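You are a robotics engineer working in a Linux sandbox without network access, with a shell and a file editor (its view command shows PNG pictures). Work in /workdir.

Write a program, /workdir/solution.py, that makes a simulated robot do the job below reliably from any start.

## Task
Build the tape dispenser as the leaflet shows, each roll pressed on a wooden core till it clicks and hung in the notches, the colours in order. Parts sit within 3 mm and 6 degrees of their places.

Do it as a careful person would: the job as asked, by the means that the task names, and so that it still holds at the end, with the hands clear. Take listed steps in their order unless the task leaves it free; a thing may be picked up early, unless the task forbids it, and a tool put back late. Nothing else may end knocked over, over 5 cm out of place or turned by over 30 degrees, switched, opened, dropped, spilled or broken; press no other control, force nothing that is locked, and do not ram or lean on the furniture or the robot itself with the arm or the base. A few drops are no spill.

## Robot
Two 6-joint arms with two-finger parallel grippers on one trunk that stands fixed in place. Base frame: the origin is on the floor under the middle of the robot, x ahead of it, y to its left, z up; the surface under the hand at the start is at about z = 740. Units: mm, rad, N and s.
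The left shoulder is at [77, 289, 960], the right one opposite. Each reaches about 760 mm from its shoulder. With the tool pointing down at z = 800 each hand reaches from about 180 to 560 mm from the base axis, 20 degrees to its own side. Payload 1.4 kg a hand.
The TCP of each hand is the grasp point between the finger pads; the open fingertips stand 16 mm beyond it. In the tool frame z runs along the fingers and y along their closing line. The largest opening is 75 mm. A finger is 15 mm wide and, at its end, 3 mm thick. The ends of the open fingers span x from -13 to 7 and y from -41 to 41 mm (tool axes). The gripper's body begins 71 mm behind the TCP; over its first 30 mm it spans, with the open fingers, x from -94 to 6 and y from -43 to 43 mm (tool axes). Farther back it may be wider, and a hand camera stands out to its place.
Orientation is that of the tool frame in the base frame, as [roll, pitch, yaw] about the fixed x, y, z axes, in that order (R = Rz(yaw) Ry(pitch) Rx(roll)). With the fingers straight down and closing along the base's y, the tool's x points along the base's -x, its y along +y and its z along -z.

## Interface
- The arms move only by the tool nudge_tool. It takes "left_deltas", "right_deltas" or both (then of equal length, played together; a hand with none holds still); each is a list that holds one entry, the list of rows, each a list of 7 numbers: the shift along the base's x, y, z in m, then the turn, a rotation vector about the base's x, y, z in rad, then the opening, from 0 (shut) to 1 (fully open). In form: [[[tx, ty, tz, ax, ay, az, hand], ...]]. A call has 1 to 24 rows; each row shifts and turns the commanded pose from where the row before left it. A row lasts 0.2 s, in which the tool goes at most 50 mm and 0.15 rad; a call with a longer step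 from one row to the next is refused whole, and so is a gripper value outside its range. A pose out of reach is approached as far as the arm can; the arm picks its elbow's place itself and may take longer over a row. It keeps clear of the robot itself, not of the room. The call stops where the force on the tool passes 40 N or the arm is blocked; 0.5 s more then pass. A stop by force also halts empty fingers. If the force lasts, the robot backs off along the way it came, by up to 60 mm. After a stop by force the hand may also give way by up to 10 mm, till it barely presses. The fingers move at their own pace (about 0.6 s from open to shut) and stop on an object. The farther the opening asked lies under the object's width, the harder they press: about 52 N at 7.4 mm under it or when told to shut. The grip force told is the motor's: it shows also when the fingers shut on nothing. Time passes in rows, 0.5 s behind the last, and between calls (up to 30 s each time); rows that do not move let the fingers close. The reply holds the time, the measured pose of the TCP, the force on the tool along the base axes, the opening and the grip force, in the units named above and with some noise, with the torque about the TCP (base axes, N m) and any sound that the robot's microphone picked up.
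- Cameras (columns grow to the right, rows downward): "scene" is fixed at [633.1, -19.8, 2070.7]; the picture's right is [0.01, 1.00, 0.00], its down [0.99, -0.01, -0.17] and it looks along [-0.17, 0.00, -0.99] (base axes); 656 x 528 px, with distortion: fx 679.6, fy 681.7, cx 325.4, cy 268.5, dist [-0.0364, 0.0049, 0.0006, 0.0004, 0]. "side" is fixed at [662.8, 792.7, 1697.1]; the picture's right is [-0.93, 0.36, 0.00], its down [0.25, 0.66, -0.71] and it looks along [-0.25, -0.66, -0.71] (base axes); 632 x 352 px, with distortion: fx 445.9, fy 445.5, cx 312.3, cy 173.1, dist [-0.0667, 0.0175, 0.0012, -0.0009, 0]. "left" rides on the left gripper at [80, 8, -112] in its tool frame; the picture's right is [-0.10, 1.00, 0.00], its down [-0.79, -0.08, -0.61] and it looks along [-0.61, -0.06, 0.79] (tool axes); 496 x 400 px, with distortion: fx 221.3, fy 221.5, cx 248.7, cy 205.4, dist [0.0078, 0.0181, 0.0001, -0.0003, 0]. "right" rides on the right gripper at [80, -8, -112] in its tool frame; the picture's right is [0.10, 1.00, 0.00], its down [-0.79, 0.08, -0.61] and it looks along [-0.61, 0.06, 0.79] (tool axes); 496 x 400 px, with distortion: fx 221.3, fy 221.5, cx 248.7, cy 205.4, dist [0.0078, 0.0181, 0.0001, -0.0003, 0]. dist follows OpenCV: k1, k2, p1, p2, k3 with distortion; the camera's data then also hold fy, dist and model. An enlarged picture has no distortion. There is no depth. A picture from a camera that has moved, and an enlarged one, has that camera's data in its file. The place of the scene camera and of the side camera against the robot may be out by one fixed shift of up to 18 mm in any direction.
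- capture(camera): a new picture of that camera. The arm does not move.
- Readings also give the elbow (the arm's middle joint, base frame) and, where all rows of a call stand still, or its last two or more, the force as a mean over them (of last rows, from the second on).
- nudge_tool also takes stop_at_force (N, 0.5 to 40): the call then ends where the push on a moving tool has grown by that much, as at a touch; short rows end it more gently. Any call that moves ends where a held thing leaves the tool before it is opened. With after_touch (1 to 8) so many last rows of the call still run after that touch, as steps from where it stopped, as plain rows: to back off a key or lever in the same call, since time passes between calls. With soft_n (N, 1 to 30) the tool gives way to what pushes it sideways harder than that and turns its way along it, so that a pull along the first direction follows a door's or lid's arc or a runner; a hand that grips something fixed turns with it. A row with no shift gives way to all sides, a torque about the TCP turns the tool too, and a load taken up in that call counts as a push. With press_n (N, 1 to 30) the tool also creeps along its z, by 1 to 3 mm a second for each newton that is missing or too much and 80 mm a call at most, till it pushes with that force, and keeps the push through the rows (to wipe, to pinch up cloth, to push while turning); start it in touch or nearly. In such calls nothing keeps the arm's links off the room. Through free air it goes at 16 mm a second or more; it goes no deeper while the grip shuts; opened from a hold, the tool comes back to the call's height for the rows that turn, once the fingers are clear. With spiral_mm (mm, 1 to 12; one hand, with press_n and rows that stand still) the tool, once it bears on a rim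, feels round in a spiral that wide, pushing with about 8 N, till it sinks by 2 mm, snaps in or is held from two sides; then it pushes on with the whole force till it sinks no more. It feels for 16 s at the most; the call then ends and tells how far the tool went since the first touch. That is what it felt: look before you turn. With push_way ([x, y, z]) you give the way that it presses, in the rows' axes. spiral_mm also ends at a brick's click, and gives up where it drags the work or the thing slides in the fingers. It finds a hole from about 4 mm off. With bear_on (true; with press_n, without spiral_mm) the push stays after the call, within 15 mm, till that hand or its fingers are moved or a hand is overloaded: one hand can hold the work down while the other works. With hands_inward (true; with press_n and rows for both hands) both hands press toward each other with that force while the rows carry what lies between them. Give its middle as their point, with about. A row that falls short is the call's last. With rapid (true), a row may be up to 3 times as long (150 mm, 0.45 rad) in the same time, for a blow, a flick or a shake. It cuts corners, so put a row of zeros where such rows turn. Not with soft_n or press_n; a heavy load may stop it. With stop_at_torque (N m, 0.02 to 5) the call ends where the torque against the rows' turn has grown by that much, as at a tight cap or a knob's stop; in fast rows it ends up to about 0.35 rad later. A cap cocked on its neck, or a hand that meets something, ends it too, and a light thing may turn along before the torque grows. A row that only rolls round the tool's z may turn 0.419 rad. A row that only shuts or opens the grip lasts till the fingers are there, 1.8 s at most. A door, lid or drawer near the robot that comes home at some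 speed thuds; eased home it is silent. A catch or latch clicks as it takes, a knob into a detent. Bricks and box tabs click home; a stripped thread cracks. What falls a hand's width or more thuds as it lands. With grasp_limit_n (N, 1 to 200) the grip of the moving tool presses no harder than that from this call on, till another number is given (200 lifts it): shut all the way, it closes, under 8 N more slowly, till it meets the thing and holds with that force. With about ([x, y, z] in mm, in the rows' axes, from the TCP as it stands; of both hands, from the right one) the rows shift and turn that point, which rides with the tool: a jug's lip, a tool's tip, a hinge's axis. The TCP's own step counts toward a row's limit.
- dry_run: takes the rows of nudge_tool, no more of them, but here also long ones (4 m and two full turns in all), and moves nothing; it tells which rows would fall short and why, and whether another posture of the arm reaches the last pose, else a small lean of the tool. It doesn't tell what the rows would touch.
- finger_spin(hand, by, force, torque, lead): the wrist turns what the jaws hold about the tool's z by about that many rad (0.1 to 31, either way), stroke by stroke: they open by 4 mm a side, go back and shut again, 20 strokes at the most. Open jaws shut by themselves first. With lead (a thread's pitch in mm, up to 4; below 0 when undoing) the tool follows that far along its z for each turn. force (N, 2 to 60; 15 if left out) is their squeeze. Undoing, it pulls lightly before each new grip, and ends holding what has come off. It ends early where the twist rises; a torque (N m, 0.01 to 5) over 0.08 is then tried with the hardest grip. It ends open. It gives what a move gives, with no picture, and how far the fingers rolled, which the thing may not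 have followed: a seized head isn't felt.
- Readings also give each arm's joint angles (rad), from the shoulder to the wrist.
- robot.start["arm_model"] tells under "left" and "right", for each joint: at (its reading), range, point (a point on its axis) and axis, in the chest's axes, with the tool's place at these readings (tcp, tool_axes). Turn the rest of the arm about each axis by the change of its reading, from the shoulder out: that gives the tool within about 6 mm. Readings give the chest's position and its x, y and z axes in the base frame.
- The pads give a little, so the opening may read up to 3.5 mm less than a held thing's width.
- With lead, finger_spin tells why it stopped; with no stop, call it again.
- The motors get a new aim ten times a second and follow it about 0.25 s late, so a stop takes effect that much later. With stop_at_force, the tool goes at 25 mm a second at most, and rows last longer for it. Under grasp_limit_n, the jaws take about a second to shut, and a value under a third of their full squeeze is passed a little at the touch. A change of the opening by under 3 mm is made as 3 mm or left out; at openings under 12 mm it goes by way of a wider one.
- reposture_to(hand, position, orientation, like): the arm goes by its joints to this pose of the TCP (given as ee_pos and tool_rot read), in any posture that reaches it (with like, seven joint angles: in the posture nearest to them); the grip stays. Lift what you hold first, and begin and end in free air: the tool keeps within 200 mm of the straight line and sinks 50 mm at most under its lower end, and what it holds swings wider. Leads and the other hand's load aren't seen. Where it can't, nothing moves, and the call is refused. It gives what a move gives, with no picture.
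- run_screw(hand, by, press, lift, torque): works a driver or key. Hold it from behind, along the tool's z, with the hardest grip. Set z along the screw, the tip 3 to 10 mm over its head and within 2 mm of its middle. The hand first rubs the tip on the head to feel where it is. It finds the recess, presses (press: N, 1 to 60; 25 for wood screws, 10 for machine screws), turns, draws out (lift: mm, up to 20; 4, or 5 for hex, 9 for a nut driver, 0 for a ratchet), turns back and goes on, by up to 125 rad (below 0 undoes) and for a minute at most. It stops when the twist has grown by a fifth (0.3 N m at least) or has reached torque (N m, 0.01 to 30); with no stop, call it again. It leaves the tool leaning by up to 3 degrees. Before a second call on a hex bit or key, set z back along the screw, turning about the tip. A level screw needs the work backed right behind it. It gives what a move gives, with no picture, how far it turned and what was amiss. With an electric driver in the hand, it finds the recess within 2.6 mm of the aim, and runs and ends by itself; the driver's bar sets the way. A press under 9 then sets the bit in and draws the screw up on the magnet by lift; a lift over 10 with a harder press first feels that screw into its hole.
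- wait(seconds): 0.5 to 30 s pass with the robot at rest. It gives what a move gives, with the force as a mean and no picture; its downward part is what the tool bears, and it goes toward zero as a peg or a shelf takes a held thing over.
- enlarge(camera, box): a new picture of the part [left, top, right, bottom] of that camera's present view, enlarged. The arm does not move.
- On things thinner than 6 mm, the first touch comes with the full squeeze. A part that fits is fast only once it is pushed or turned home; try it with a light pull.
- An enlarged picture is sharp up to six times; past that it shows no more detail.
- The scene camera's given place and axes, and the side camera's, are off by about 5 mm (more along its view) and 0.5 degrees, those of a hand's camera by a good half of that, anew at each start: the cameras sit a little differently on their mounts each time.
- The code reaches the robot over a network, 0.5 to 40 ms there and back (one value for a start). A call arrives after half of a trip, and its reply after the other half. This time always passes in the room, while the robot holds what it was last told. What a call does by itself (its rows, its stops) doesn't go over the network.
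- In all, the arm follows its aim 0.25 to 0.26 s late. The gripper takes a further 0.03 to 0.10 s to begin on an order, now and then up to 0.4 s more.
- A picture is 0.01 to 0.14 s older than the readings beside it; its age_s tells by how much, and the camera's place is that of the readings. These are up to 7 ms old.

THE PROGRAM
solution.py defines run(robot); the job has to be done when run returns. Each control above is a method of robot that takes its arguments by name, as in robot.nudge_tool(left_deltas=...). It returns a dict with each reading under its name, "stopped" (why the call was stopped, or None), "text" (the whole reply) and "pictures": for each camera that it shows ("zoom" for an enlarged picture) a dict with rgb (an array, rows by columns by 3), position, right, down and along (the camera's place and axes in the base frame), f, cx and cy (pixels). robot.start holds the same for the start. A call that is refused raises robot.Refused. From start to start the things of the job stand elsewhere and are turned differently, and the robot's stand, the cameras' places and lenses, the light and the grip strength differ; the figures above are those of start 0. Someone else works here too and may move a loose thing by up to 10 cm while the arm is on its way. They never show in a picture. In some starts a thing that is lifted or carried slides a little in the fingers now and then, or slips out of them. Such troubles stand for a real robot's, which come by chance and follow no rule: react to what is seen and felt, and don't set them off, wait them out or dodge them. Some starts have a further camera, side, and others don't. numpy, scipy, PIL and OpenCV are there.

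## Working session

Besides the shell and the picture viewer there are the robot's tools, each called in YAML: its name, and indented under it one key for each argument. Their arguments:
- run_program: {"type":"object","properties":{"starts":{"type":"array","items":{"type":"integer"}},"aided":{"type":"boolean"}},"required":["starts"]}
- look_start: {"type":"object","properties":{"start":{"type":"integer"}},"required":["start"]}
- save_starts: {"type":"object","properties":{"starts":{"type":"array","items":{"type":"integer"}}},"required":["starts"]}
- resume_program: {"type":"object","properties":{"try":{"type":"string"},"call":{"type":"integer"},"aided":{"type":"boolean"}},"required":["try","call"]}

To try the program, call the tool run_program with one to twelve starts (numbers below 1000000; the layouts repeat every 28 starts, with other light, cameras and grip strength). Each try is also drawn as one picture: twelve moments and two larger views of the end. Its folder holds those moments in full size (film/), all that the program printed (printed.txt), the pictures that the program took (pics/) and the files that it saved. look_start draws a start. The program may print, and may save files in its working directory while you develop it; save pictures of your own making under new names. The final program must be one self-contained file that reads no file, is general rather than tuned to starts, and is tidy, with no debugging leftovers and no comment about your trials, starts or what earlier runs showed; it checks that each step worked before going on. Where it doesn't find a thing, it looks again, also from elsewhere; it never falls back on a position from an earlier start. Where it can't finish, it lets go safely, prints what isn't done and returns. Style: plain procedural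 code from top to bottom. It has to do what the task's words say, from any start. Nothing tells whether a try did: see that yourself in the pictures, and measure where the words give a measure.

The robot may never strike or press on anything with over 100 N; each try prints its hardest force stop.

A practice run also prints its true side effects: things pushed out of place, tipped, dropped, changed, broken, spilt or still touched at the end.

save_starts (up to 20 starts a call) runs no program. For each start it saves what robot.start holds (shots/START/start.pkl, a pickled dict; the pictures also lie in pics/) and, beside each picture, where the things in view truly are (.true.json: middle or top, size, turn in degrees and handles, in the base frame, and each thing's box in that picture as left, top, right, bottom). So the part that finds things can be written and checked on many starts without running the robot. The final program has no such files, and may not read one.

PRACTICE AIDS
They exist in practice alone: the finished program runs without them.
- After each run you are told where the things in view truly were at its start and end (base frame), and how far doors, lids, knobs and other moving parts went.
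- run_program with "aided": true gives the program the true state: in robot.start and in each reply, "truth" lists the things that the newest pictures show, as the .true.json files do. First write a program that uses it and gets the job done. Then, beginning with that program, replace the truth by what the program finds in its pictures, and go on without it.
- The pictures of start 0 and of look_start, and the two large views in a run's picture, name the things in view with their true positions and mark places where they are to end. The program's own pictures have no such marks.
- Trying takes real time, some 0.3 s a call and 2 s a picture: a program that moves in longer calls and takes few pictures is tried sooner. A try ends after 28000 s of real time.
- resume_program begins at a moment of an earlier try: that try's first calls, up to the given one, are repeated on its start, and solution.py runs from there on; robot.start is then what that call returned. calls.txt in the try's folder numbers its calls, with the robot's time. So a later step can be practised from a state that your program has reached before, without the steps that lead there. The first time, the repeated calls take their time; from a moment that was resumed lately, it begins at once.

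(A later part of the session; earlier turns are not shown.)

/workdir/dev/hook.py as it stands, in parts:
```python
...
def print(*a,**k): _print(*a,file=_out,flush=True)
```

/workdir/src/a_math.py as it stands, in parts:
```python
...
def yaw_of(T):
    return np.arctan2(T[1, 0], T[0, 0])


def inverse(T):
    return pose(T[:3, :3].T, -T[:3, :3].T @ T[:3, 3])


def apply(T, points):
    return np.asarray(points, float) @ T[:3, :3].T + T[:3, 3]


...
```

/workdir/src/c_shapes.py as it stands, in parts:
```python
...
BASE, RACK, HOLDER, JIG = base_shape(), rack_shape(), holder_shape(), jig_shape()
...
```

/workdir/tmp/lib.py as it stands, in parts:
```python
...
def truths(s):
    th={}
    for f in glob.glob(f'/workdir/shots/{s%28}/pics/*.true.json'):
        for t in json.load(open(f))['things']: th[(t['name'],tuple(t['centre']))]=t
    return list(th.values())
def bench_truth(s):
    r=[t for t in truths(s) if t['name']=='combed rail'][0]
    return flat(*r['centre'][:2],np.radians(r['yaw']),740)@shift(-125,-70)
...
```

```bash
cd /workdir; cat src/c_shapes.py src/d_arm.py
```

```text
# ---------------------------------------------------------------- shapes of the parts

BRIGHT, DARK, WARM, RED, PALE = (0.4, 0.4, 0.2), (-0.5, -0.4, -0.1), (1.2, 0, -1.2), (1, -1, 0), (0.15, 0.15, 0.7)
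SLOTS = 29.0 * np.arange(-2, 3)
RACK_SLOTS = 36.0 * np.arange(-2, 3)
HOLES = [(x, y) for x in (-38.0, 38.0) for y in (-36.0, 36.0)]
FLOOR, BASE_TOP, JIG_TOP = 6.0, 16.0, 12.0
RAIL_SLOT, NOTCH, NOTCH_FLOOR, CORE_PIN, CORE_MIDDLE, ROLL_SEAT = -33.0, 12.2, 33.8, 5.0, 14.0, 6.5
CHEEK_PIECES = [[(-42, 0), (-35, 0), (-35, 42), (-42, 42)], [(-35, 0), (-31, 0), (-31, 33.8), (-35, 33.8)],
                [(-31, 0), (-18, 0), (-18, 30), (-24, 42), (-31, 42)],
                [(-18, 0), (7.7, 0), (7.7, 49.5), (5.3, 53), (-3, 51.5), (-8, 47.6), (-18, 30)],
                [(7.7, 0), (16.7, 0), (16.7, 33.8), (7.7, 33.8)],
                [(16.7, 0), (42, 0), (42, 40.2), (35.3, 48.6), (24.5, 52.5), (19, 53), (16.7, 49.5)]]


def block(xs, ys, zs):
    return np.array(list(itertools.product(xs, ys, zs)), float)


def ring(radius, z, x=0.0, y=0.0, sides=24):
    angles = np.arange(sides) * 2 * np.pi / sides
    return np.c_[x + radius * np.cos(angles), y + radius * np.sin(angles), np.full(sides, z)]


def drum(radius, low, high):
    return np.r_[ring(radius, low, sides=16), ring(radius, high, sides=16)]


def rectangle(half_x, front, back, z, x=0.0):
    return np.array([(x - half_x, front, z), (x + half_x, front, z), (x + half_x, back, z), (x - half_x, back, z)])


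def stroke(start, end, inward, tone, spacing=3.0):
    """Samples of a straight edge: place, direction, the way into its face, and that face's tone."""
    start, end = np.array(start, float), np.array(end, float)
    length = np.linalg.norm(end - start)
    count = int(length / spacing) + 1
    return np.array([np.r_[start + (end - start) * (k + 0.5) / count, (end - start) / length, inward, tone]
                     for k in range(count)])


def rim(corners, tone, spacing=3.0):
    """Samples of the edge of a level face whose corners run anticlockwise."""
    return np.concatenate([stroke(a, b, np.cross((0, 0, 1), b - a) / np.linalg.norm(b - a), tone, spacing)
                           for a, b in zip(corners, np.roll(corners, -1, axis=0))])


def circle(radius, z, tone, x=0.0, y=0.0):
    points = ring(radius, z, x, y, 16 + 4 * int(radius / 2.5))
    inward = ((x, y, z) - points) / radius
    return np.c_[points, np.cross(inward, (0, 0, 1)), inward, np.tile(tone, (len(points), 1))]


def make_shape(pieces, edges=(), **spots):
    """A union of convex pieces, with the edges that show in pictures and spots of a known colour."""
    planes = [np.unique(ConvexHull(piece).equations.round(5), axis=0) for piece in pieces]
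    corners = np.concatenate(pieces)
    middle = (corners.min(0) + corners.max(0)) / 2
    return SimpleNamespace(planes=np.concatenate(planes), first=np.cumsum([0] + [len(p) for p in planes[:-1]]),
                           corners=corners, middle=middle, radius=np.linalg.norm(corners - middle, axis=1).max(),
                           edges=np.concatenate(edges) if len(edges) else None, spots=spots)


def base_shape():
    edges = [rim(rectangle(6.3, -42.5, 42.5, BASE_TOP, x), DARK, 5) for x in SLOTS]
    edges += [rim(rectangle(75, -42.5, 50.5, BASE_TOP), BRIGHT, 5), rim(rectangle(75, -50.5, -42.5, BASE_TOP), RED, 4)]
    edges = np.concatenate(edges)
    hidden = (np.abs(edges[:, 1] + 42.5) < 0.01) & (edges[:, 10] != RED[1])
    return make_shape([block((-75, 75), (-50.5, 50.5), (0, BASE_TOP))], [edges[~hidden]],
                      red=block(np.arange(-68, 69, 8), [-46.5], [BASE_TOP]),
                      wood=block(np.arange(-72.5, 73, 29) * 0.97, (-30, 0, 30), [BASE_TOP]))


def rack_shape():
    return make_shape([block((-84.5, 84.5), (-48.5, 48.5), (0, JIG_TOP))],
                      [rim(rectangle(84.5, -48.5, 48.5, JIG_TOP), WARM, 4)],
                      timber=block(np.arange(-72, 73, 18), (-36, -12, 12, 36), [JIG_TOP]))


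def holder_shape():
    return make_shape([block((-77, 77), (-12, 12), (0, 14))], [rim(rectangle(77, -12, 12, 14), WARM)],
                      timber=block(np.arange(-70, 71, 14), (-8, 8), [14]))


def jig_shape():
    edges = [rim(rectangle(62, -60, 60, JIG_TOP), BRIGHT, 5)] + [circle(4.7, JIG_TOP, DARK, *hole) for hole in HOLES]
    return make_shape([block((-62, 62), (-60, 60), (0, JIG_TOP))], edges,
                      wood=block(np.arange(-52, 53, 26), np.arange(-52, 53, 26), [JIG_TOP]))


def cheek_shape():
    pieces = [np.array([(x, y, z) for x in (-5, 5) for y, z in piece], float) for piece in CHEEK_PIECES]
    return make_shape(pieces)


def rail_shape():
    return make_shape([block((-71, 71), (-1.5, 1.5), (0, 22))])


def core_shape():
    return make_shape([drum(3.75, 0, 28), drum(17.5, CORE_PIN, ROLL_SEAT), drum(15.3, ROLL_SEAT, 23)],
                      [circle(17.5, 6, WARM), circle(15.3, 21.5, WARM), circle(3.4, 27.8, PALE)],
                      core=ring(10, 23, sides=12))


def roll_shape(colour):
    tone = {'red': RED, 'yellow': (0.8, 0.4, -1), 'green': (-0.3, 2, -1.5), 'blue': (-0.2, -0.8, 1.2)}[colour]
    return make_shape([drum(24, 0, 15)],
                      [circle(24, 15, tone), circle(17, 15, PALE), circle(15.7, 15, DARK)],
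                      **{colour: ring(20.7, 15, sides=16)})


def finger_section(z):
    """How far a finger reaches along the tool's -x at that z, and how thick it is there."""
    levels = (-70, -63, -60, -50, -40, -20, 0, 16)
    return (np.interp(z, levels, (-100, -100, -92, -68, -55, -35, -18, -5)),
            np.interp(z, levels, (23, 23, 23, 20, 16, 8, 5.5, 3)))


def finger_shape(sign):
    def slab(levels):
        return np.concatenate([block((finger_section(z)[0], 6), (0, sign * finger_section(z)[1]), [z]) for z in levels])
    return make_shape([slab((16, 0, -20)), slab((-20, -40)), slab((-40, -70))])


def finger_balls():
    """Balls (x, y, z, radius) on the skin of one finger, y counted from its inner face."""
    balls = []
    for z in (16, 12, 8, 4, 0, -5, -10, -15, -21, -28, -36, -44, -52, -60, -68):
        reach, thickness = finger_section(z)
        for x in np.linspace(reach, 6, int((6 - reach) / (4 + 0.14 * (16 - z))) + 2):
            balls += [(x, y, z, 0.04 * (16 - z)) for y in (0, thickness)]
    return np.array(balls)


def body_balls():
    """Balls (x, y, z, radius) that cover the gripper's body, its motors and the hand's camera."""
    balls = [(*point, 8) for point in block(np.linspace(-91, 3, 7), np.linspace(-40, 40, 6), (-75, -96))]
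    balls += [(-44, 0, z, 37) for z in (-115, -140, -166, -185)] + [(-88, 0, -111, 22)]
    balls += [(x, 0, -133, 14) for x in (0, 20, 40, 60)]
    return np.array(balls + [(94, 0, -131, 23), (84, 0, -117, 14)], float)


BASE, RACK, HOLDER, JIG = base_shape(), rack_shape(), holder_shape(), jig_shape()
CHEEK, RAIL, CORE = cheek_shape(), rail_shape(), core_shape()
ROLLS = {colour: roll_shape(colour) for colour in ('red', 'yellow', 'green', 'blue')}
FINGERS = {sign: finger_shape(sign) for sign in (-1, 1)}
FINGER_BALLS, BODY_BALLS = finger_balls(), body_balls()


def new_thing(name, shape, where):
    return SimpleNamespace(name=name, shape=shape, pose=where)


def distance(thing, points):
    """A lower bound of each point's distance from the thing; below 0 inside it."""
    planes = thing.shape.planes
    heights = apply(inverse(thing.pose), points) @ planes[:, :3].T + planes[:, 3]
    return np.maximum.reduceat(heights, thing.shape.first, axis=1).min(1)


def hides(thing, points, eye):
    """Which of the points the thing hides from the eye."""
    planes, local = thing.shape.planes, inverse(thing.pose)
    here = apply(local, points) @ planes[:, :3].T + planes[:, 3] + 0.35
    rate = planes[:, :3] @ apply(local, eye) + planes[:, 3] + 0.35 - here
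    crossing = -here / np.where(np.abs(rate) < 1e-9, 1e-9, rate)
    enter = np.maximum.reduceat(np.where(rate < 0, crossing, 0), thing.shape.first, axis=1)
    leave = np.minimum.reduceat(np.where(rate < 0, 1, crossing), thing.shape.first, axis=1)
    return (np.maximum(enter, 0) < np.minimum(leave, 1)).any(1)


# ---------------------------------------------------------------- the arms: what is read, and what is true

FULL_OPENING = 75.0
JOINT_DOUBT = np.array([1.5, 1.2, 1.5, 2.0, 2.0, 2.0]) * 1e-3
# Per joint: offset of the reading, sag per N m, play under load, play against the last way of turning.
LINK_MEAN = np.r_[np.zeros(18), -0.003, np.full(5, -0.0007)]
LINK_DOUBT = np.r_[np.full(6, 0.04), 1e-6, 0.003, 0.003, np.full(3, 0.008), 1e-6, np.full(5, 0.002), np.full(6, 0.001)]
STAND_DOUBT, EYE_DOUBT = np.array([15, 15, 6, 0.015, 0.015, 0.02]), np.array([3, 3, 3, 0.005, 0.005, 0.005])


def new_arm(name, start, bench):
    """An arm as read at the start, with a first guess of where its shoulder and its camera sit."""
    side = 1.0 if name == 'left' else -1.0
    arm = SimpleNamespace(name=name, side=side, motors=None, slack=np.zeros(6), link_fit=LINK_MEAN.copy(),
                          drift=np.zeros(6), views=[], opening=FULL_OPENING, held=None, in_hand=None,
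                          lag=np.outer((-1, 1), (0.005, 0.014, 0.008, 0.007, 0.006, 0.006)),
                          doubt=np.diag(np.r_[LINK_DOUBT, STAND_DOUBT, EYE_DOUBT] ** 2))
    read_arm(arm, start)
    arm.aim, picture = chain(side, arm.motors)[0], prepare(start['pictures'][name])
    arm.shoulder = arm.first_shoulder = inverse(bench) @ shift(60, 300 * side, 960)
    arm.eye = arm.first_eye = inverse(arm.aim) @ picture.told
    arm.lens = picture
    return arm


def read_arm(arm, reply):
    """Takes the motors' angles from a reply, sharpened by the finer reading of the tool's place."""
    motors = np.array(reply[arm.name + '_joint angles'], float)[[0, 1, 3, 4, 5, 6]]
    tool, points, axes = chain(arm.side, motors)
    read = pose(Rotation.from_euler('xyz', reply[arm.name + '_tool_rot']).as_matrix(), reply[arm.name + '_ee_pos'])
    weights = np.array([0.01, 0.01, 0.01, 1, 1, 1])
    motors += np.linalg.lstsq(np.r_[jacobian(points, axes, tool[:3, 3]) * weights[:, None], np.eye(6)],
                              np.r_[gap(read, tool) * weights, np.zeros(6)], rcond=None)[0]
    if arm.motors is not None:
        arm.slack = np.clip(arm.slack + (motors - arm.motors) / 0.004, -1, 1)
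    arm.motors, arm.width = motors, reply[arm.name + '_grip_width']
    arm.force = np.array(reply[arm.name + '_contact_force'], float)


def link_terms(arm, motors, slack):
    load = gravity_load(arm.side, motors)
    return np.array([np.ones(6), load, np.tanh(load / 0.05), slack])


def link_error(arm, terms):
    return (arm.link_fit.reshape(4, 6) * terms).sum(0)


def links_now(arm):
    """The true angles of the links."""
    return arm.motors + link_error(arm, link_terms(arm, arm.motors, arm.slack)) + arm.drift


def stand(arm):
    """The base frame, as far as this arm goes, in the frame of the mat."""
    return arm.shoulder @ shift(-60, -300 * arm.side, -960)


def arm_chain(arm, links):
    frame = stand(arm)
    tool, points, axes = chain(arm.side, links)
    return frame @ tool, apply(frame, points), axes @ frame[:3, :3].T


def tool_now(arm):
    return arm_chain(arm, links_now(arm))[0]


def links_for(arm, tool, margin=0.01):
    """The links' angles for a true pose of the tool, or None where it is out of reach."""
    links = joints_for(arm.side, inverse(stand(arm)) @ tool)
    if links is None:
        return None
    motors = links - arm.link_fit[:6]
    inside = np.all(motors > JOINT_LOW + margin) and np.all(motors < JOINT_HIGH - margin)
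    return links if inside and min(links[2], motors[2]) > FOREARM_BEND + 0.12 else None


def camera_model(arm, motors, terms):
    """Where the hand's camera is expected, how that depends on the fitted figures, and the scatter left."""
    tool, points, axes = arm_chain(arm, motors + link_error(arm, terms))
    camera = tool @ arm.eye
    by_joint, by_shoulder = jacobian(points, axes, camera[:3, 3]), np.eye(6)
    by_shoulder[:3, 3:] = np.cross(np.eye(3), camera[:3, 3] - arm.shoulder[:3, 3]).T
    J = np.hstack([np.tile(by_joint, 4) * terms.ravel(), by_shoulder, np.kron(np.eye(2), tool[:3, :3])])
    return camera, J, by_joint * JOINT_DOUBT ** 2 @ by_joint.T + np.diag([0.3] * 3 + [0.001] * 3) ** 2


def calibrate(arm):
    """Fits the joints' errors and the places of shoulder and camera to all views of the grid so far."""
    prior = np.r_[LINK_DOUBT, STAND_DOUBT, EYE_DOUBT] ** -2.0
    for round_number in range(4 if len(arm.views) < 12 else 1):
        off = np.r_[arm.link_fit - LINK_MEAN, gap(arm.shoulder, arm.first_shoulder), gap(arm.eye, arm.first_eye)]
        H, pull = np.diag(prior), -prior * off
        for view in arm.views:
            camera, J, scatter = camera_model(arm, view.motors, view.terms)
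            error, weight = gap(view.camera, camera), np.linalg.inv(scatter)
            if round_number > 1 or len(arm.views) >= 12:
                weight /= 1 + error @ weight @ error / 40
            H, pull = H + J.T @ weight @ J, pull + J.T @ weight @ error
        arm.doubt = np.linalg.inv(H)
        step = arm.doubt @ pull
        arm.link_fit = arm.link_fit + step[:24]
        arm.shoulder, arm.eye = twist(arm.shoulder, step[24:30]), twist(arm.eye, step[30:])


def sight(arm, points=None):
    """A picture of the hand's camera, enlarged around the points; the grid in it corrects the arm's pose."""
    terms = link_terms(arm, arm.motors, arm.slack)
    guess, J, scatter = camera_model(arm, arm.motors, terms)
    box, arm.lens.pose = None, guess
    if points is not None:
        pixels = np.clip(project(arm.lens, points), 0, arm.lens.size)
        half = np.clip(np.max(np.ptp(pixels, axis=0) / arm.lens.size) / 2 + 0.06, 0.28, 0.5) * arm.lens.size
        middle = np.clip((pixels.min(0) + pixels.max(0)) / 2, half, arm.lens.size - half)
        box = np.r_[middle - half, middle + half]
    picture = photograph(arm.name, box)
    picture.support = localise(picture, guess, J @ arm.doubt @ J.T + scatter)
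    if picture.support > 300:
        arm.views = [view for view in arm.views if np.abs(view.motors - arm.motors).max() > 0.1
                     or view.terms[3, 0] * terms[3, 0] < 0][-50:]
        arm.views.append(SimpleNamespace(motors=arm.motors, terms=terms, camera=picture.pose))
        calibrate(arm)
    if picture.support:
        links = arm.motors + link_error(arm, terms)
        tool, joints, axes = arm_chain(arm, links)
        weights = np.array([1, 1, 1, 200, 200, 200])
        by_joint = jacobian(joints, axes, tool[:3, 3]) * weights[:, None]
        error = gap(picture.pose @ inverse(arm.eye), tool) * weights
        arm.drift = np.linalg.solve(by_joint.T @ by_joint + 100 * np.eye(6), by_joint.T @ error)
    else:
        picture.pose = tool_now(arm) @ arm.eye
    tool = picture.pose @ inverse(arm.eye)
    picture.fingers = [new_thing('finger', FINGERS[sign], tool @ shift(y=sign * arm.width / 2)) for sign in FINGERS]
    if arm.held:
        arm.held.pose = tool @ arm.in_hand
    return picture


# ---------------------------------------------------------------- moving

STILL = np.array([0.5, 0.6, 0.8, 1.3, 1.8, 3.0]) * 1e-3


def send(arm, aims, **options):
    """Plays commanded poses as rows. Returns why the robot stopped, or None."""
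    rows, last = [], arm.aim
    for aim in aims:
        for step in between(last, aim, 48, 0.14):
            x = gap(step, last)
            rows.append([*(x[:3] / 1000).tolist(), *x[3:].tolist(), float(arm.opening / FULL_OPENING)])
            last = step
    for first in range(0, len(rows), 24):
        reply = job.robot.nudge_tool(**{arm.name + '_deltas': [rows[first:first + 24]]}, **options)
        read_arm(arm, reply)
        arm.heard = reply['text']
        if reply['stopped']:
            arm.aim = chain(arm.side, arm.motors)[0]
            return reply['stopped']
    arm.aim = last
    return None


def follow(arm, path, learn=True):
    """Leads the links along a list of angles, commanding each motor ahead by its friction and its play."""
    links, motors, slack, lead, aims = links_now(arm), arm.motors, arm.slack, np.zeros(6), []
    for goal in path:
        way = np.sign(goal - links) * (np.abs(goal - links) > STILL)
        links, slack = np.where(way, goal, links), np.where(way, way, slack)
        lead = np.where(way, arm.lag[(way > 0).astype(int), np.arange(6)], lead)
        wanted = links - arm.drift - link_error(arm, link_terms(arm, links - arm.link_fit[:6], slack))
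        motors = np.where(lead, wanted, motors)
        aims.append(np.clip(motors + np.where(lead, lead, arm.lag.mean(0)), JOINT_LOW, JOINT_HIGH))
        aims[-1][2] = max(aims[-1][2], FOREARM_BEND + 0.05)
    stopped = send(arm, [chain(arm.side, aim)[0] for aim in aims])
    if learn and not stopped:
        for joint in np.nonzero(lead)[0]:
            way = np.sign(lead[joint])
            lag = lead[joint] + 0.5 * (motors[joint] - arm.motors[joint])
            arm.lag[int(way > 0), joint] = way * np.clip(way * lag, 1e-4, 0.04)
    if arm.held:
        arm.held.pose = tool_now(arm) @ arm.in_hand
    return stopped


def glide(arm, goal, step=10.0, learn=True):
    """Moves the tool along a straight line to a true pose."""
    path = [links_for(arm, tool, 0.0) for tool in between(tool_now(arm), goal, step, step / 150)]
    if any(links is None for links in path):
        raise Trouble(f'the {arm.name} hand cannot reach its goal')
    return follow(arm, path, learn)


def settle(arm, goal, tolerance=0.5, point=(0, 0, 0), tries=5):
    """Nudges the tool till a point of it is read within the tolerance of its goal."""
    for _ in range(tries):
        tool = tool_now(arm)
        if np.linalg.norm(apply(tool, point) - apply(goal, point)) < tolerance \
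                and np.linalg.norm(gap(tool, goal)[3:]) < 0.012 * tolerance:
            break
        glide(arm, goal)


def set_opening(arm, opening):
    arm.opening = float(np.clip(opening, 0, FULL_OPENING))
    return send(arm, [chain(arm.side, arm.motors + arm.lag.mean(0))[0]] * 2)


# ---------------------------------------------------------------- keeping clear

def hand_balls(opening):
    fingers = FINGER_BALLS + (0, opening / 2, 0, 0)
    return np.r_[fingers, fingers * (1, -1, 1, 1), BODY_BALLS]


def room_for(points, radii, things):
    """The least gap between balls and the things, or the table."""
    least, middle = (points[:, 2] - radii).min(), points.mean(0)
    reach = (np.linalg.norm(points - middle, axis=1) + radii).max()
    for thing in things:
        if np.linalg.norm(apply(thing.pose, thing.shape.middle) - middle) < reach + thing.shape.radius + 25:
            least = min(least, (distance(thing, points) - radii).min())
    return least


def clearance(arm, links, opening, things, load=None, floor=0.0):
    """The least gap between hand or arm and the things; load is points carried, in the tool's frame."""
    tool, joints, _ = arm_chain(arm, links)
    balls = hand_balls(opening)
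    if load is not None:
        balls = np.r_[balls, np.c_[load, np.full(len(load), 2.0)]]
    points = apply(tool, balls[:, :3])
    limb = np.r_[np.linspace(joints[2], joints[3], 6), joints[4:5]]
    return min(room_for(points, balls[:, 3], things), room_for(limb, np.full(len(limb), 48.0), things),
               (points[:, 2] - balls[:, 3]).min() - floor)


def others(*left_out):
    return [thing for thing in job.things if not any(thing is out for out in left_out)]


def sweep(first, last):
    count = int(np.max(np.abs(last - first) * (18, 18, 16, 12, 11, 9))) + 1
    return [first + (last - first) * k / count for k in range(1, count + 1)]


def raised(arm, links, lift):
    """The same pose of the tool, higher up, and as much nearer or farther as the arm needs."""
    tool = arm_chain(arm, links)[0]
    outward = tool[:2, 3] - arm.shoulder[:2, 3]
    for back in (0, 20, 40, -30, 70, -60, 100):
        higher = links_for(arm, shift(*(-back * outward / np.linalg.norm(outward)), lift) @ tool)
        if higher is not None:
            return higher
    return links


def route(arm, goal):
    """A list of link angles that leads to goal above all loose things, or None."""
    start, things = links_now(arm), others(arm.held)
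    load = apply(arm.in_hand, arm.held.shape.corners) if arm.held else None
    opening = arm.width if arm.held else arm.opening
    ends = [clearance(arm, links, opening, things, load, 35) for links in (start, goal)]
    high = np.array([0, -0.1, 1.65, 1.45, np.pi / 2, 0])
    vias = [[]] + [[raised(arm, start, a), raised(arm, goal, b)]
                   for a, b in ((30, 30), (60, 0), (0, 60), (70, 70), (130, 50), (50, 130), (140, 140))]
    vias += [[raised(arm, start, lift), high + start * (1, 0, 0, 0, 0, 0), high + goal * (1, 0, 0, 0, 0, 0),
              raised(arm, goal, lift)] for lift in (40, 100)]
    for via in vias:
        stops = [start, *via, goal]
        path = [links for a, b in zip(stops, stops[1:]) for links in sweep(a, b)]
        if all(clearance(arm, links, opening, things, load, 35)
               > min(12, ends[0] - 2 + 3 * k, ends[1] - 2 + 3 * (len(path) - 1 - k)) for k, links in enumerate(path)):
            return path
    return None


def travel(arm, goal):
    """Takes the arm through free air to the given link angles."""
    for _ in range(3):
        path = route(arm, goal)
        if path is None:
            raise Trouble(f'the {arm.name} arm finds no free way')
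        arm.drift = np.zeros(6)
        start = links_now(arm)
        ease = [start + (path[0] - start) * 0.35, *path[:-1], path[-1] - (path[-1] - [start, *path][-2]) * 0.3]
        stopped = follow(arm, ease + path[-1:])
        if not stopped and np.abs(links_now(arm) - goal).max() < 0.06:
            return
    raise Trouble(f'the {arm.name} arm is held up on its way')


def park(arm):
    """Folds the arm away to its own side, out of the other's way and the scene camera's view."""
    goal = np.array([-1.0, -0.3, 1.6, 1.45, np.pi / 2, 0.0]) + arm.link_fit[:6]
    if np.abs(links_now(arm) - goal).max() > 0.1:
        travel(arm, goal)


def survey(arm):
    """Looks at the grid from varied postures till the arm is calibrated. Returns the pictures."""
    rng, postures, pictures = np.random.default_rng(1), [], []
    for _ in range(3000):
        place = rng.uniform((0, -20, 120), (640, 170, 180))
        outward = np.arctan2(*(place - arm.shoulder[:3, 3])[1::-1])
        lean = pointing(outward + rng.uniform(-1.6, 1.6), rng.uniform(-0.5, 0.3)) @ rx(rng.uniform(-0.35, 0.35))
        camera, links = pose(lean, place) @ arm.eye, links_for(arm, pose(lean, place), 0.12)
        centre = camera[:2, 3] - camera[:2, 2] * camera[2, 3] / camera[2, 2]
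        if links is not None and np.all((centre > MAT_LOW + 70) & (centre < MAT_HIGH - 70)) and len(postures) < 60 \
                and clearance(arm, links, FULL_OPENING, job.things) > 50:
            postures.append(links)
    visited = []
    while postures and len(arm.views) < 8 and len(visited) < 14:
        novelty = [min(np.linalg.norm(links - old) for old in visited) if visited else -np.linalg.norm(links[4:] - (1.57, 0))
                   for links in postures]
        visited.append(postures.pop(int(np.argmax(novelty))))
        travel(arm, visited[-1])
        pictures.append(sight(arm))
    if len(arm.views) < 4:
        raise Trouble(f'the {arm.name} hand does not find the grid')
    return pictures
```

```bash
cd /workdir; cat dev/hook.py dev/e6.py tmp/lib.py tmp/mont.py
```

```text
# ---- development hooks (never in the final program)
import pickle, time, traceback, copy
np.set_printoptions(precision=2,suppress=True,linewidth=200)
LOG=[]
def _small(p): 
    q=copy.copy(p); q.rgb=cv2.imencode('.jpg',np.clip(p.rgb[...,::-1],0,255).astype('u1'),[1,97,cv2.IMWRITE_JPEG_SAMPLING_FACTOR,cv2.IMWRITE_JPEG_SAMPLING_FACTOR_444])[1]
    for k in list(vars(q)):
        if k not in('rgb','f','centre','size','told','pose','support','n'): delattr(q,k)
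    return q
NP=[0]
_photograph=photograph
def photograph(camera,box=None):
    p=_photograph(camera,box); NP[0]+=1; p.n=NP[0]
    if camera not in('left','right'): LOG.append(dict(kind='scene',pic=_small(p),cam=camera))
    return p
_sight=sight
def sight(arm,*a,**k):
    before=tool_now(arm); p=_sight(arm,*a,**k); d=gap(tool_now(arm),before)
    print('  sight %d %s n=%d jump'%(p.n,arm.name,p.support),d[:3].round(1),np.degrees(d[3:]).round(1),'tcp',tool_now(arm)[:3,3].round(1))
    LOG.append(dict(kind='sight',pic=_small(p),cam=arm.name,eye=arm.eye.copy(),width=arm.width,held=arm.held and arm.held.name,in_hand=arm.in_hand,things=[(t.name,t.pose.copy()) for t in job.things]))
    return p
def dump(): pickle.dump(LOG,open('log.pkl','wb'))
def truth_things(truth):
    r=[t for t in truth if t['name']=='combed rail'][0]
    B=flat(*r['centre'][:2],np.radians(r['yaw']),740)@shift(-125,-70)
    return B,[(t['name'],inverse(B)@flat(*t['centre'][:2],np.radians(t['yaw']),t['foot_top_z'][0]),t) for t in truth]
_out=open('debug.txt','w'); _print=print
def print(*a,**k): _print(*a,file=_out,flush=True)
def fixed_things(bench):
    return [new_thing('trunk',make_shape([block((-200,110),(-400,400),(850,925))]),inverse(bench)),
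      new_thing('leaflet',make_shape([np.array([(x,y,z) for x in(20,545) for y,z in((256,0),(445,268),(450,0))],float)]),np.eye(4)),
      new_thing('nb',make_shape([block((690,1200),(-50,450),(0,70)),np.array([(x,y,z) for x in(700,1200) for y,z in((256,0),(445,268),(450,0))],float)]),np.eye(4)),
      new_thing('rack',RACK,flat(110,180)),new_thing('holder',HOLDER,flat(125,70)),new_thing('jig',JIG,flat(495,180))]
def run(robot):
  try:
    job.robot=robot; sc=prepare(robot.start['pictures']['scene']); bench=find_bench(sc); job.things=fixed_things(bench)
    L,R=[new_arm(n,robot.start,bench) for n in('left','right')]
    park(L);park(R); sc=photograph('scene'); bench=find_bench(sc); LOG[-1]['pic'].pose=sc.pose
    survey(R);park(R);survey(L)
    for a in(L,R): print(np.degrees(a.link_fit).reshape(4,6),gap(a.eye,a.first_eye),a.lag*1e3)
    def show(arm,tag):
        # hold the thing before the scene camera, face on
        eye=sc.pose[:3,3];best=None
        for p in((200,0,200),(150,-50,230),(250,50,200)):
          d=eye-p;d=d/np.linalg.norm(d);u=np.cross(d,[0,0,1]);u/=np.linalg.norm(u);v=np.cross(d,u)
          for sg in(1,-1):
            for a in np.radians(np.arange(0,360,10)):
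                z=np.cos(a)*u+np.sin(a)*v;T=pose(np.c_[np.cross(sg*d,z),sg*d,z],p);q=links_for(arm,T,.1)
                if q is not None and clearance(arm,q,10,job.things)>30 and (best is None or z[2]<best[0]): best=(z[2],q)
        travel(arm,best[1]);robot.wait(seconds=1);sight(arm);T=arm.held.pose
        c=project(sc,apply(T,arm.held.shape.middle));r=sc.f*(arm.held.shape.radius+15)/np.linalg.norm(eye-T[:3,3])
        p=photograph('scene',np.r_[c-(r*1.25,r),c+(r*1.25,r)]);LOG[-1].update(tag=tag,T=T);LOG[-1]['pic'].pose=sc.pose
    def test(thing,G,op,lift):
        a=L;travel(a,links_for(a,shift(z=lift)@G));set_opening(a,op);sight(a);settle(a,shift(z=lift)@G);sight(a)
        glide(a,shift(z=10)@G);print('err',gap(tool_now(a),shift(z=10)@G));sight(a);glide(a,G);print('err',gap(tool_now(a),G));settle(a,G);print('err',gap(tool_now(a),G));sight(a,apply(thing.pose,thing.shape.corners))
        set_opening(a,0);print('width',a.width,gap(tool_now(a),G));a.held=thing;a.in_hand=inverse(tool_now(a))@thing.pose
        sight(a,apply(thing.pose,thing.shape.corners))
        print(glide(a,shift(z=lift)@G));sight(a,apply(thing.pose,thing.shape.corners));sight(a)
        show(a,thing.name)
        travel(a,links_for(a,shift(z=lift)@G));sight(a);glide(a,shift(z=11)@G);sight(a);settle(a,shift(z=9)@G,.3);sight(a,apply(thing.pose,thing.shape.corners));glide(a,G,learn=False);print('put',gap(tool_now(a),G),a.force)
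        set_opening(a,op);a.held=None;glide(a,shift(z=lift)@G);sight(a)
    c=new_thing('cheek',CHEEK,flat(182,180,0,6));job.things.append(c)
    test(c,c.pose@pose(pointing(np.pi/2,.45),(0,0,40)),28,70)
    c=new_thing('rail',RAIL,flat(125,70,0,6));job.things.append(c)
    test(c,c.pose@pose(pointing(0,0),(0,0,27)),20,70)
  except Exception: traceback.print_exc()
  dump()
import sys,glob,pickle,json,time; sys.path.insert(0,'/workdir/tmp')
from mont import mont
for _f in sorted(glob.glob('/workdir/src/*.py')): exec(compile(open(_f).read(),_f,'exec'))
np.set_printoptions(precision=2,suppress=True,linewidth=200)
def load_start(s): return pickle.load(open(f'/workdir/shots/{s}/start.pkl','rb'))
def truths(s):
    th={}
    for f in glob.glob(f'/workdir/shots/{s%28}/pics/*.true.json'):
        for t in json.load(open(f))['things']: th[(t['name'],tuple(t['centre']))]=t
    return list(th.values())
def bench_truth(s):
    r=[t for t in truths(s) if t['name']=='combed rail'][0]
    return flat(*r['centre'][:2],np.radians(r['yaw']),740)@shift(-125,-70)
def bgr(p): return np.clip(p.rgb[...,::-1],0,255).astype('u1').copy()
def ortho(p,low,high,step=1,z=0): return np.clip(sample(p.rgb,project(p,plane_points(low,high,step,z)))[::-1,:,::-1],0,255).astype('u1').copy()
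def rect(p,O,U,V,ur,vr,res=.15,tick=5):
    us=np.arange(*ur,res);vs=np.arange(vr[1],vr[0],-res);A,B=np.meshgrid(us,vs)
    X=np.array(O,float)+A[...,None]*np.array(U,float)+B[...,None]*np.array(V,float)
    o=np.clip(sample(p.rgb,project(p,X))[...,::-1],0,255).astype('u1').copy()
    for a in np.arange(np.ceil(ur[0]/tick)*tick,ur[1],tick):
        for b in np.arange(np.ceil(vr[0]/tick)*tick,vr[1],tick):
            cv2.circle(o,(int(round((a-ur[0])/res)),int(round((vr[1]-b)/res))),1,(255,0,255),-1)
        if a%(2*tick)==0: cv2.putText(o,'%d'%a,(int((a-ur[0])/res)-10,o.shape[0]-3),0,.4,(255,0,255),1)
    for b in np.arange(np.ceil(vr[0]/tick)*tick,vr[1],tick):
        if b%(2*tick)==0: cv2.putText(o,'%d'%b,(0,int((vr[1]-b)/res)+4),0,.4,(255,0,255),1)
    return o
def load_log(run):
    L=pickle.load(open(glob.glob(f'/workdir/runs/{run}*/log.pkl')[0],'rb'))
    for e in L:
        if 'pic' in e: e['pic'].rgb=cv2.imdecode(e['pic'].rgb,1)[...,::-1].astype('f4')
    return L
import sys,cv2,numpy as np
def mont(ims,out,cols=4,w=480,labels=None):
    t=[]
    for i,im in enumerate(ims):
        s=w/im.shape[1]; im=cv2.resize(im,None,fx=s,fy=s,interpolation=cv2.INTER_AREA if s<1 else cv2.INTER_CUBIC)
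        if labels: cv2.putText(im,str(labels[i]),(4,16),0,.5,(0,0,0),3); cv2.putText(im,str(labels[i]),(4,16),0,.5,(0,255,255),1)
        t.append(im)
    H=max(i.shape[0] for i in t); o=np.zeros((H*((len(t)+cols-1)//cols),w*min(cols,len(t)),3),'u1')
    for i,im in enumerate(t): o[i//cols*H:i//cols*H+im.shape[0],i%cols*w:i%cols*w+im.shape[1]]=im[:,:w]
    cv2.imwrite(out,o)
if __name__=='__main__':
    cols,w=int(sys.argv[1]),int(sys.argv[2]); fs=sys.argv[3:]
    mont([cv2.imread(f) for f in fs],'/workdir/tmp/a.png',cols,w,[f.split('/')[-1][:-4] for f in fs])
```

View /workdir/start0/pics/000_scene.png

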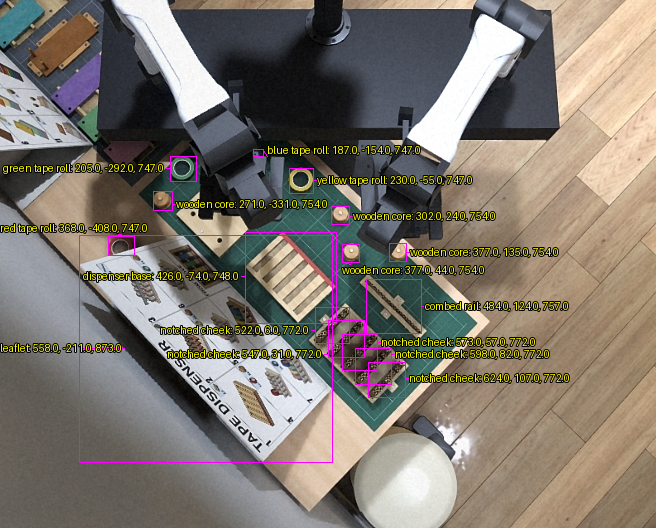

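```bash
cd /workdir; ls runs; ls runs/012*/pics | head -60; cat runs/012*/debug.txt | head -80; cat shots/0/pics/*scene.true.json | head -c 2500
```

```text
003_start17
004_start13
005_start1
006_start17
007_start24
007_start3
008_start26
009_start25
010_start25
011_start0
012_start0
013_start0
014_start0
000_left.json
000_left.png
000_right.json
000_right.png
000_scene.json
000_scene.png
000_side.json
000_side.png
007_scene.json
007_scene.png
011_right.json
011_right.png
015_right.json
015_right.png
018_right.json
018_right.png
020_right.json
020_right.png
023_right.json
023_right.png
025_right.json
025_right.png
028_right.json
028_right.png
030_right.json
030_right.png
033_right.json
033_right.png
040_left.json
040_left.png
043_left.json
043_left.png
047_left.json
047_left.png
051_left.json
051_left.png
053_left.json
053_left.png
056_left.json
056_left.png
058_left.json
058_left.png
061_left.json
061_left.png
064_left.json
064_left.png
071_left.json
071_left.png
073_left.json
073_left.png
081_zoom.json
081_zoom.png
083_zoom.json
083_zoom.png
085_zoom.json
085_zoom.png
086_left.json
086_left.png
091_left.json
091_left.png
  sight 2 right n=147 jump [-1.2 13.4  1.2] [ 1.6  0.6 -1.4] tcp [593.2 141.4 150.6]
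  sight 3 right n=1641 jump [11.5 -3.6  6.6] [ 0.6  4.5 -2.1] tcp [216.6  81.5 141.4]
  sight 4 right n=1264 jump [-4.7 -1.   1.2] [-0.2  0.4  0. ] tcp [312.7  -7.8 138.6]
  sight 5 right n=956 jump [-0.2  4.9 -0.6] [ 0.3 -0.6 -0.1] tcp [461.7  11.3 141.5]
  sight 6 right n=821 jump [ 0.8  0.6 -1.5] [ 0.  -0.1 -0.1] tcp [264.7  75.9 118.8]
  sight 7 right n=1239 jump [ 0.4 -0.2 -0.3] [-0.  -0.1 -0. ] tcp [456.  143.3 171. ]
  sight 8 right n=1007 jump [-0.8  0.2  0. ] [ 0.   0.2 -0. ] tcp [433.   32.6 161.4]
  sight 9 right n=1048 jump [ 0.6 -0.6 -0.2] [-0.1 -0.1  0. ] tcp [284.1  78.4 143.5]
  sight 10 right n=1571 jump [0.1 0.  0.2] [ 0.  0. -0.] tcp [306.7 137.7 125.1]
  sight 11 left n=1173 jump [-7.6  5.2  0.7] [-0.8  2.3  1.9] tcp [377.8  -8.9 145.7]
  sight 12 left n=977 jump [6.5 4.  1.2] [ 0.1  0.  -0. ] tcp [224.3 122.7 148.3]
  sight 13 left n=1128 jump [0.7 3.2 1.4] [-0.2 -0.3  0. ] tcp [216.3 117.4 154.3]
  sight 14 left n=894 jump [ 2.  -2.6 -1.9] [-0.4 -0.2  0.1] tcp [ 40.    4.  138.6]
  sight 15 left n=1194 jump [ 0.4 -0.5 -0.1] [-0.1 -0.1  0. ] tcp [ 80.4  37.6 160.1]
  sight 16 left n=1054 jump [-0.4 -0.1 -0.2] [-0.1  0.1  0. ] tcp [495.   55.8 148.1]
  sight 17 left n=1059 jump [0.1 0.2 0.1] [ 0. -0.  0.] tcp [437.   80.5 155.3]
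  sight 18 left n=1195 jump [-0.7  0.9  0.3] [0.2 0.1 0.1] tcp [192.    2.7 178.6]
[[ 0.56 -1.17  0.89  1.17  2.04  2.16]
 [ 0.    0.07  0.1   0.39  0.02  0.  ]
 [ 0.   -0.    0.    0.07  0.01  0.  ]
 [-0.19 -0.04 -0.03 -0.05 -0.04 -0.03]] [-0.29  0.89 -0.18 -0.   -0.   -0.  ] [[ -4.44 -13.96 -16.6   -8.22  -9.11  -7.13]
 [  3.47  11.86   5.62  10.87   4.41   4.41]]
[[ 0.26  0.18 -1.59 -2.35  1.39  2.72]
 [ 0.    0.02  0.01  0.43  0.1   0.  ]
 [ 0.    0.   -0.    0.02  0.08  0.  ]
 [-0.16 -0.03 -0.04 -0.06 -0.04 -0.04]] [ 1.62  3.   -3.97 -0.    0.   -0.  ] [[ -4.11  -8.57  -6.14  -4.59  -6.57 -10.83]
 [  4.32  11.43   2.07   5.17   9.68   7.86]]
  sight 19 left n=0 jump [0. 0. 0.] [0. 0. 0.] tcp [181.6 183.4 121.6]
  sight 20 left n=0 jump [0. 0. 0.] [0. 0. 0.] tcp [181.8 180.1 116.1]
err [ 0.25 -1.06  1.62  0.   -0.   -0.  ]
  sight 21 left n=470 jump [-0.  -1.6 -2.2] [-0.4 -0.  -0. ] tcp [182.2 177.3  55.5]
err [ 0.64 -1.75 -0.67 -0.01 -0.   -0.  ]
err [-0.42  0.14  0.14 -0.    0.   -0.  ]
  sight 22 left n=419 jump [-0.4  0.1 -0.1] [ 0.  -0.   0.1] tcp [181.2 180.3  46. ]
width 9.4 [-0.88  0.73  0.92 -0.    0.   -0.  ]
  sight 23 left n=430 jump [-0.3 -0.3 -0.3] [-0.  0.  0.] tcp [180.8 180.5  46.6]
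None
  sight 24 left n=436 jump [ 0.2  0.1 -0.2] [-0.  0. -0.] tcp [182.1 179.8 114.2]
  sight 25 left n=225 jump [0.4 0.2 0.2] [ 0. -0. -0.] tcp [182.5 180.  114.4]
  sight 26 left n=818 jump [-0.3 -0.1 -0.4] [-0.   0.   0.1] tcp [149.8 -49.8 235.6]
  sight 28 left n=214 jump [-0.2 -0.1 -0.2] [-0.  0.  0.] tcp [182.  181.1 115.1]
  sight 29 left n=311 jump [-0.2 -0.4 -0.2] [-0.1 -0.   0. ] tcp [182.2 182.2  59.2]
  sight 30 left n=393 jump [-0.6 -0.8 -1. ] [-0.2  0.   0.1] tcp [181.7 177.9  51.6]
put [-0.81  1.53  2.96  0.01  0.    0.  ] [-3.8  3.   1.9]
  sight 31 left n=205 jump [1.  0.7 0.8] [ 0.1 -0.  -0.1] tcp [183.5 178.6 112.6]
  sight 32 left n=930 jump [-0.2  0.2  0.1] [0.1 0.  0. ] tcp [126.3  66.4  99.3]
  sight 33 left n=970 jump [0.  0.1 0.1] [ 0.  0. -0.] tcp [125.8  68.3 101.2]
err [ 0.3  -0.06  0.44 -0.   -0.    0.  ]
  sight 34 left n=983 jump [-0.1 -0.2 -0. ] [-0.  0.  0.] tcp [125.2  69.7  43.4]
err [ 0.32 -0.43  0.12 -0.   -0.    0.  ]
err [-1.02  2.51  2.07  0.01  0.    0.  ]
  sight 35 left n=1373 jump [-0.4  0.2  0.3] [0. 0. 0.] tcp [123.6  72.7  35.4]
width 2.2 [-1.76  1.05  2.18  0.    0.01  0.  ]
  sight 36 left n=1491 jump [ 0.2 -0.6 -0. ] [-0.1 -0.   0. ] tcp [123.5  70.5  35.2]
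None
  sight 37 left n=1358 jump [ 0.7  1.2 -0.1] [ 0.2 -0.  -0.2] tcp [126.9  70.  101.7]
  sight 38 left n=980 jump [-0.  -0.1 -0. ] [-0. -0.  0.] tcp [126.9  69.9 101.6]
  sight 39 left n=824 jump [-0.3 -0.2 -0.3] [-0.   0.   0.1] tcp [149.3 -52.3 229.9]
  sight 41 left n=1021 jump [0.4 0.8 0.3] [ 0.1 -0.  -0. ] tcp [126.5  70.1 102.6]
  sight 42 left n=1021 jump [-0.4 -0.9 -0.2] [-0.1  0.   0.1] tcp [124.5  68.8  42.3]
  sight 43 left n=1408 jump [ 0.3 -0.  -0.5] [-0. -0. -0.] tcp [125.   70.7  42. ]
put [ 0.12 -0.14  1.41  0.    0.    0.  ] [-6.   2.   3.7]
  sight 44 left n=975 jump [-0.   0.6  0.3] [ 0.1  0.  -0. ] tcp [125.8  67.9  99.8]
{"time_s": 0.0, "things": [{"name": "dispenser base", "centre": [426.0, -74.0, 748.0], "size": [150.0, 101.0, 16.0], "yaw": -136.0, "tilt": 0, "foot_top_z": [740.0, 756.0], "box": [245, 232, 336, 323]}, {"name": "notched cheek", "centre": [624.0, 107.0, 772.0], "size": [10.0, 84.0, 53.0], "yaw": -135.0, "tilt": 0, "foot_top_z": [746.0, 799.0], "box": [368, 362, 405, 397]}, {"name": "notched cheek", "centre": [598.0, 82.0, 772.0], "size": [10.0, 84.0, 53.0], "yaw": -135.0, "tilt": 0, "foot_top_z": [746.0, 799.0], "box": [355, 348, 391, 384]}, {"name": "notched cheek", "centre": [573.0, 57.0, 772.0], "size": [10.0, 84.0, 53.0], "yaw": -135.0, "tilt": 0, "foot_top_z": [746.0, 799.0], "box": [342, 334, 377, 370]}, {"name": "notched cheek", "centre": [547.0, 31.0, 772.0], "size": [10.0, 84.0, 53.0], "yaw": -135.0, "tilt": 0, "foot_top_z": [746.0, 799.0], "box": [328, 320, 364, 357]}, {"name": "notched cheek", "centre": [522.0, 6.0, 772.0], "size": [10.0, 84.0, 53.0], "yaw": -135.0, "tilt": 0, "foot_top_z": [746.0, 799.0], "box": [315, 307, 349, 343]}, {"name": "combed rail", "centre": [484.0, 124.0, 757.0], "size": [142.0, 3.0, 22.0],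 "yaw": -135.0, "tilt": 0, "foot_top_z": [746.0, 768.0], "box": [366, 279, 421, 333]}, {"name": "wooden core", "centre": [302.0, 24.0, 754.0], "size": [35.0, 35.0, 28.0], "yaw": 118.0, "tilt": 0, "foot_top_z": [740.0, 768.0], "box": [331, 206, 349, 224]}, {"name": "wooden core", "centre": [271.0, -331.0, 754.0], "size": [35.0, 35.0, 28.0], "yaw": -2.0, "tilt": 0, "foot_top_z": [740.0, 768.0], "box": [153, 191, 172, 210]}, {"name": "wooden core", "centre": [377.0, 44.0, 754.0], "size": [35.0, 35.0, 28.0], "yaw": 98.0, "tilt": 0, "foot_top_z": [740.0, 768.0], "box": [342, 244, 359, 262]}, {"name": "wooden core", "centre": [377.0, 135.0, 754.0], "size": [35.0, 35.0, 28.0], "yaw": 51.0, "tilt": 0, "foot_top_z": [740.0, 768.0], "box": [389, 243, 406, 261]}, {"name": "red tape roll", "centre": [368.0, -408.0, 747.0], "size": [48.0, 48.0, 15.0], "yaw": 143.0, "tilt": 0, "foot_top_z": [740.0, 755.0], "box": [108, 236, 134, 255]}, {"name": "yellow tape roll", "centre": [230.0, -55.0, 747.0], "size": [48.0, 48.0, 15.0], "yaw": 105.0, "tilt": 0, "foot_top_z": [740.0, 755.0], "box": [289, 168, 313, 193]}, {"name": "green tape roll", "centre": [205.0, -292.0, 747.0], "size": [48.0, 48.0, 15.0], "yaw": -139.0, "tilt": 0, "foot_top_z": [740.0, 755.0], "box": [170, 156, 196, 181]}, {"name": "blue tape roll", "centre": [187.0, -154.0, 747.0], "size
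```

```bash
cd /workdir; cat > tmp/t.py <<'E'
exec(open('tmp/lib.py').read())
for s in range(28):
    B=inverse(bench_truth(s)); o=[]
    for t in truths(s):
        c=apply(B,t['centre']); n=t['name']
        if 'core' in n: o.append('c(%d,%d,%d%s)'%(c[0],c[1],t['foot_top_z'][0]-740,',t%d'%t['tilt'] if t['tilt'] else ''))
        elif 'roll' in n: o.append('%s(%d,%d%s)'%(n[0].upper(),c[0],c[1],',z%d,t%d'%(t['foot_top_z'][0]-740,t['tilt']) if t['tilt'] or t['foot_top_z'][0]>741 else ''))
        elif 'base' in n: o.append('BASE(%d,%d,%d)'%(c[0],c[1],(t['yaw']+np.degrees(yaw_of(B))+180)%360-180))
    sh=[apply(B,(60,300*k,960))[:2].round().astype(int) for k in (1,-1)]
    print(s,int(-np.degrees(yaw_of(B))),'L',sh[0],'R',sh[1],' '.join(sorted(o)))
E
python tmp/t.py
```

```text
0 -135 L [ 300 -354] R [725  70] B(531,56) BASE(306,168,-1) G(616,166) R(583,364) Y(431,16) c(192,-13,0) c(257,50,0) c(324,12,0) c(597,241,0)
1 -135 L [ 300 -455] R [725 -30] B(262,32) BASE(315,169,0) G(631,152) R(641,257) Y(376,9) c(361,79,0) c(526,335,0) c(533,144,7) c(533,216,7)
2 -135 L [ 351 -404] R [775  20] B(465,48) BASE(287,135,69) G(602,79) R(627,193) Y(344,-8) c(421,123,-8,t28) c(456,216,7) c(533,216,7) c(629,304,0)
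3 -135 L [ 300 -455] R [725 -30] B(545,18) BASE(308,171,-3) G(603,132) R(636,222) Y(269,28) c(392,59,0) c(402,-16,0) c(464,17,0) c(571,339,0)
4 -135 L [ 351 -404] R [775  20] B(558,11) BASE(330,128,-79) G(629,118) R(646,203) Y(455,74) c(486,-1,0) c(529,109,-5,t30) c(596,393,0) c(597,328,0)
5 -135 L [ 351 -404] R [775  20] B(410,-10) BASE(315,178,-11) G(600,56) R(587,395) Y(330,62) c(238,40,0) c(426,77,0) c(456,216,7) c(571,233,-7,t25)
6 -90 L [ -45 -275] R [ 555 -275] B(528,23) BASE(315,170,0) G(631,341) R(338,73) Y(449,38) c(164,-4,0) c(256,21,0) c(422,127,-8,t28) c(626,183,0)
7 -135 L [ 401 -354] R [825  70] B(549,40) BASE(281,58,99) G(669,358) R(607,195) Y(463,29) c(270,207,0) c(386,12,0) c(414,142,0) c(590,335,0)
8 -135 L [ 351 -404] R [775  20] B(453,10) BASE(325,168,0) G(635,86) R(631,246) Y(226,6) c(256,77,0) c(297,3,0) c(381,22,0) c(544,108,-6,t28)
9 -135 L [ 450 -354] R [875  70] B(532,9) BASE(273,153,-102) G(373,-14) R(380,201) Y(412,61) c(456,216,7) c(581,152,0) c(646,249,0) c(654,329,0)
10 -90 L [  55 -275] R [ 655 -275] B(566,85) BASE(336,184,-5) G(589,315) R(438,29) Y(341,0) c(277,63,0) c(336,76,0) c(575,224,0) c(653,215,0)
11 -135 L [ 450 -354] R [875  70] B(490,25) BASE(306,96,9) G(636,79) R(619,214) Y(335,-11) c(123,2,0) c(356,221,0) c(529,109,-6,t29) c(592,367,0)
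12 -90 L [   5 -325] R [ 605 -325] B(450,80) BASE(317,140,133) G(640,169) R(644,387) Y(248,0) c(340,-5,0) c(457,144,7) c(509,8,0) c(591,321,0)
13 -90 L [  55 -275] R [ 655 -275] B(316,36) BASE(298,164,13) G(596,89) R(614,194) Y(197,15) c(443,22,0) c(457,216,7) c(634,323,0) c(640,400,0)
14 -135 L [ 351 -404] R [775  20] B(530,65) BASE(311,135,128) G(608,53) R(647,206) Y(256,-7) c(391,1,0) c(465,10,0) c(561,337,0) c(568,230,-7,t27)
15 -135 L [ 401 -354] R [825  70] B(571,28) BASE(306,63,-52) G(612,341) R(624,133) Y(443,12) c(299,203,0) c(383,207,0) c(544,110,-5,t30) c(566,247,-8,t27)
16 -90 L [ 105 -225] R [ 705 -225] B(535,38) BASE(342,95,91) G(607,107) R(615,196) Y(451,31) c(205,20,0) c(228,127,0) c(398,210,0) c(606,294,0)
17 -135 L [ 300 -455] R [725 -30] B(207,8) BASE(321,48,99) G(623,59) R(598,329) Y(302,189) c(441,52,0) c(456,216,7) c(533,144,7) c(649,166,0)
18 -135 L [ 400 -355] R [824  69] B(289,74) BASE(326,182,7) G(378,80) R(629,300) Y(462,16) c(170,-7,0) c(362,7,0) c(625,136,0) c(636,236,0)
19 -135 L [ 351 -404] R [775  20] B(532,40) BASE(306,144,-103) G(632,75) R(570,361) Y(452,70) c(360,9,0) c(423,168,-8,t30) c(533,144,7) c(611,214,0)
20 -135 L [ 300 -405] R [725  19] B(297,62) BASE(308,164,1) G(594,75) R(624,255) Y(400,21) c(427,99,0) c(501,45,0) c(532,143,7) c(533,214,7)
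21 -90 L [  55 -275] R [ 655 -275] B(337,17) BASE(294,171,-2) G(600,17) R(628,205) Y(260,52) c(458,50,0) c(467,109,-8,t29) c(533,144,7) c(640,277,0)
22 -135 L [ 351 -404] R [775  20] B(469,4) BASE(289,149,-96) G(626,52) R(626,258) Y(109,-4) c(360,7,0) c(431,72,0) c(456,216,7) c(533,216,7)
23 -135 L [ 351 -404] R [775  20] B(366,68) BASE(325,182,9) G(618,74) R(622,294) Y(228,18) c(306,56,0) c(456,144,7) c(503,57,0) c(532,215,7)
24 -135 L [ 351 -355] R [775  69] B(255,30) BASE(319,189,3) G(429,9) R(605,89) Y(340,70) c(457,215,7) c(501,107,-8,t27) c(589,275,0) c(640,367,0)
25 -135 L [ 351 -404] R [775  20] B(533,63) BASE(302,185,-3) G(629,120) R(595,245) Y(247,25) c(346,-2,0) c(436,58,0) c(583,344,0) c(661,321,0)
26 -135 L [ 351 -355] R [775  69] B(413,3) BASE(301,144,95) G(623,301) R(604,217) Y(430,72) c(225,6,0) c(395,206,0) c(499,98,0) c(586,141,0)
27 -90 L [ 205 -125] R [ 805 -125] B(351,40) BASE(334,177,6) G(517,75) R(606,356) Y(253,59) c(449,0,0) c(533,143,7) c(613,137,0) c(627,233,0)
```

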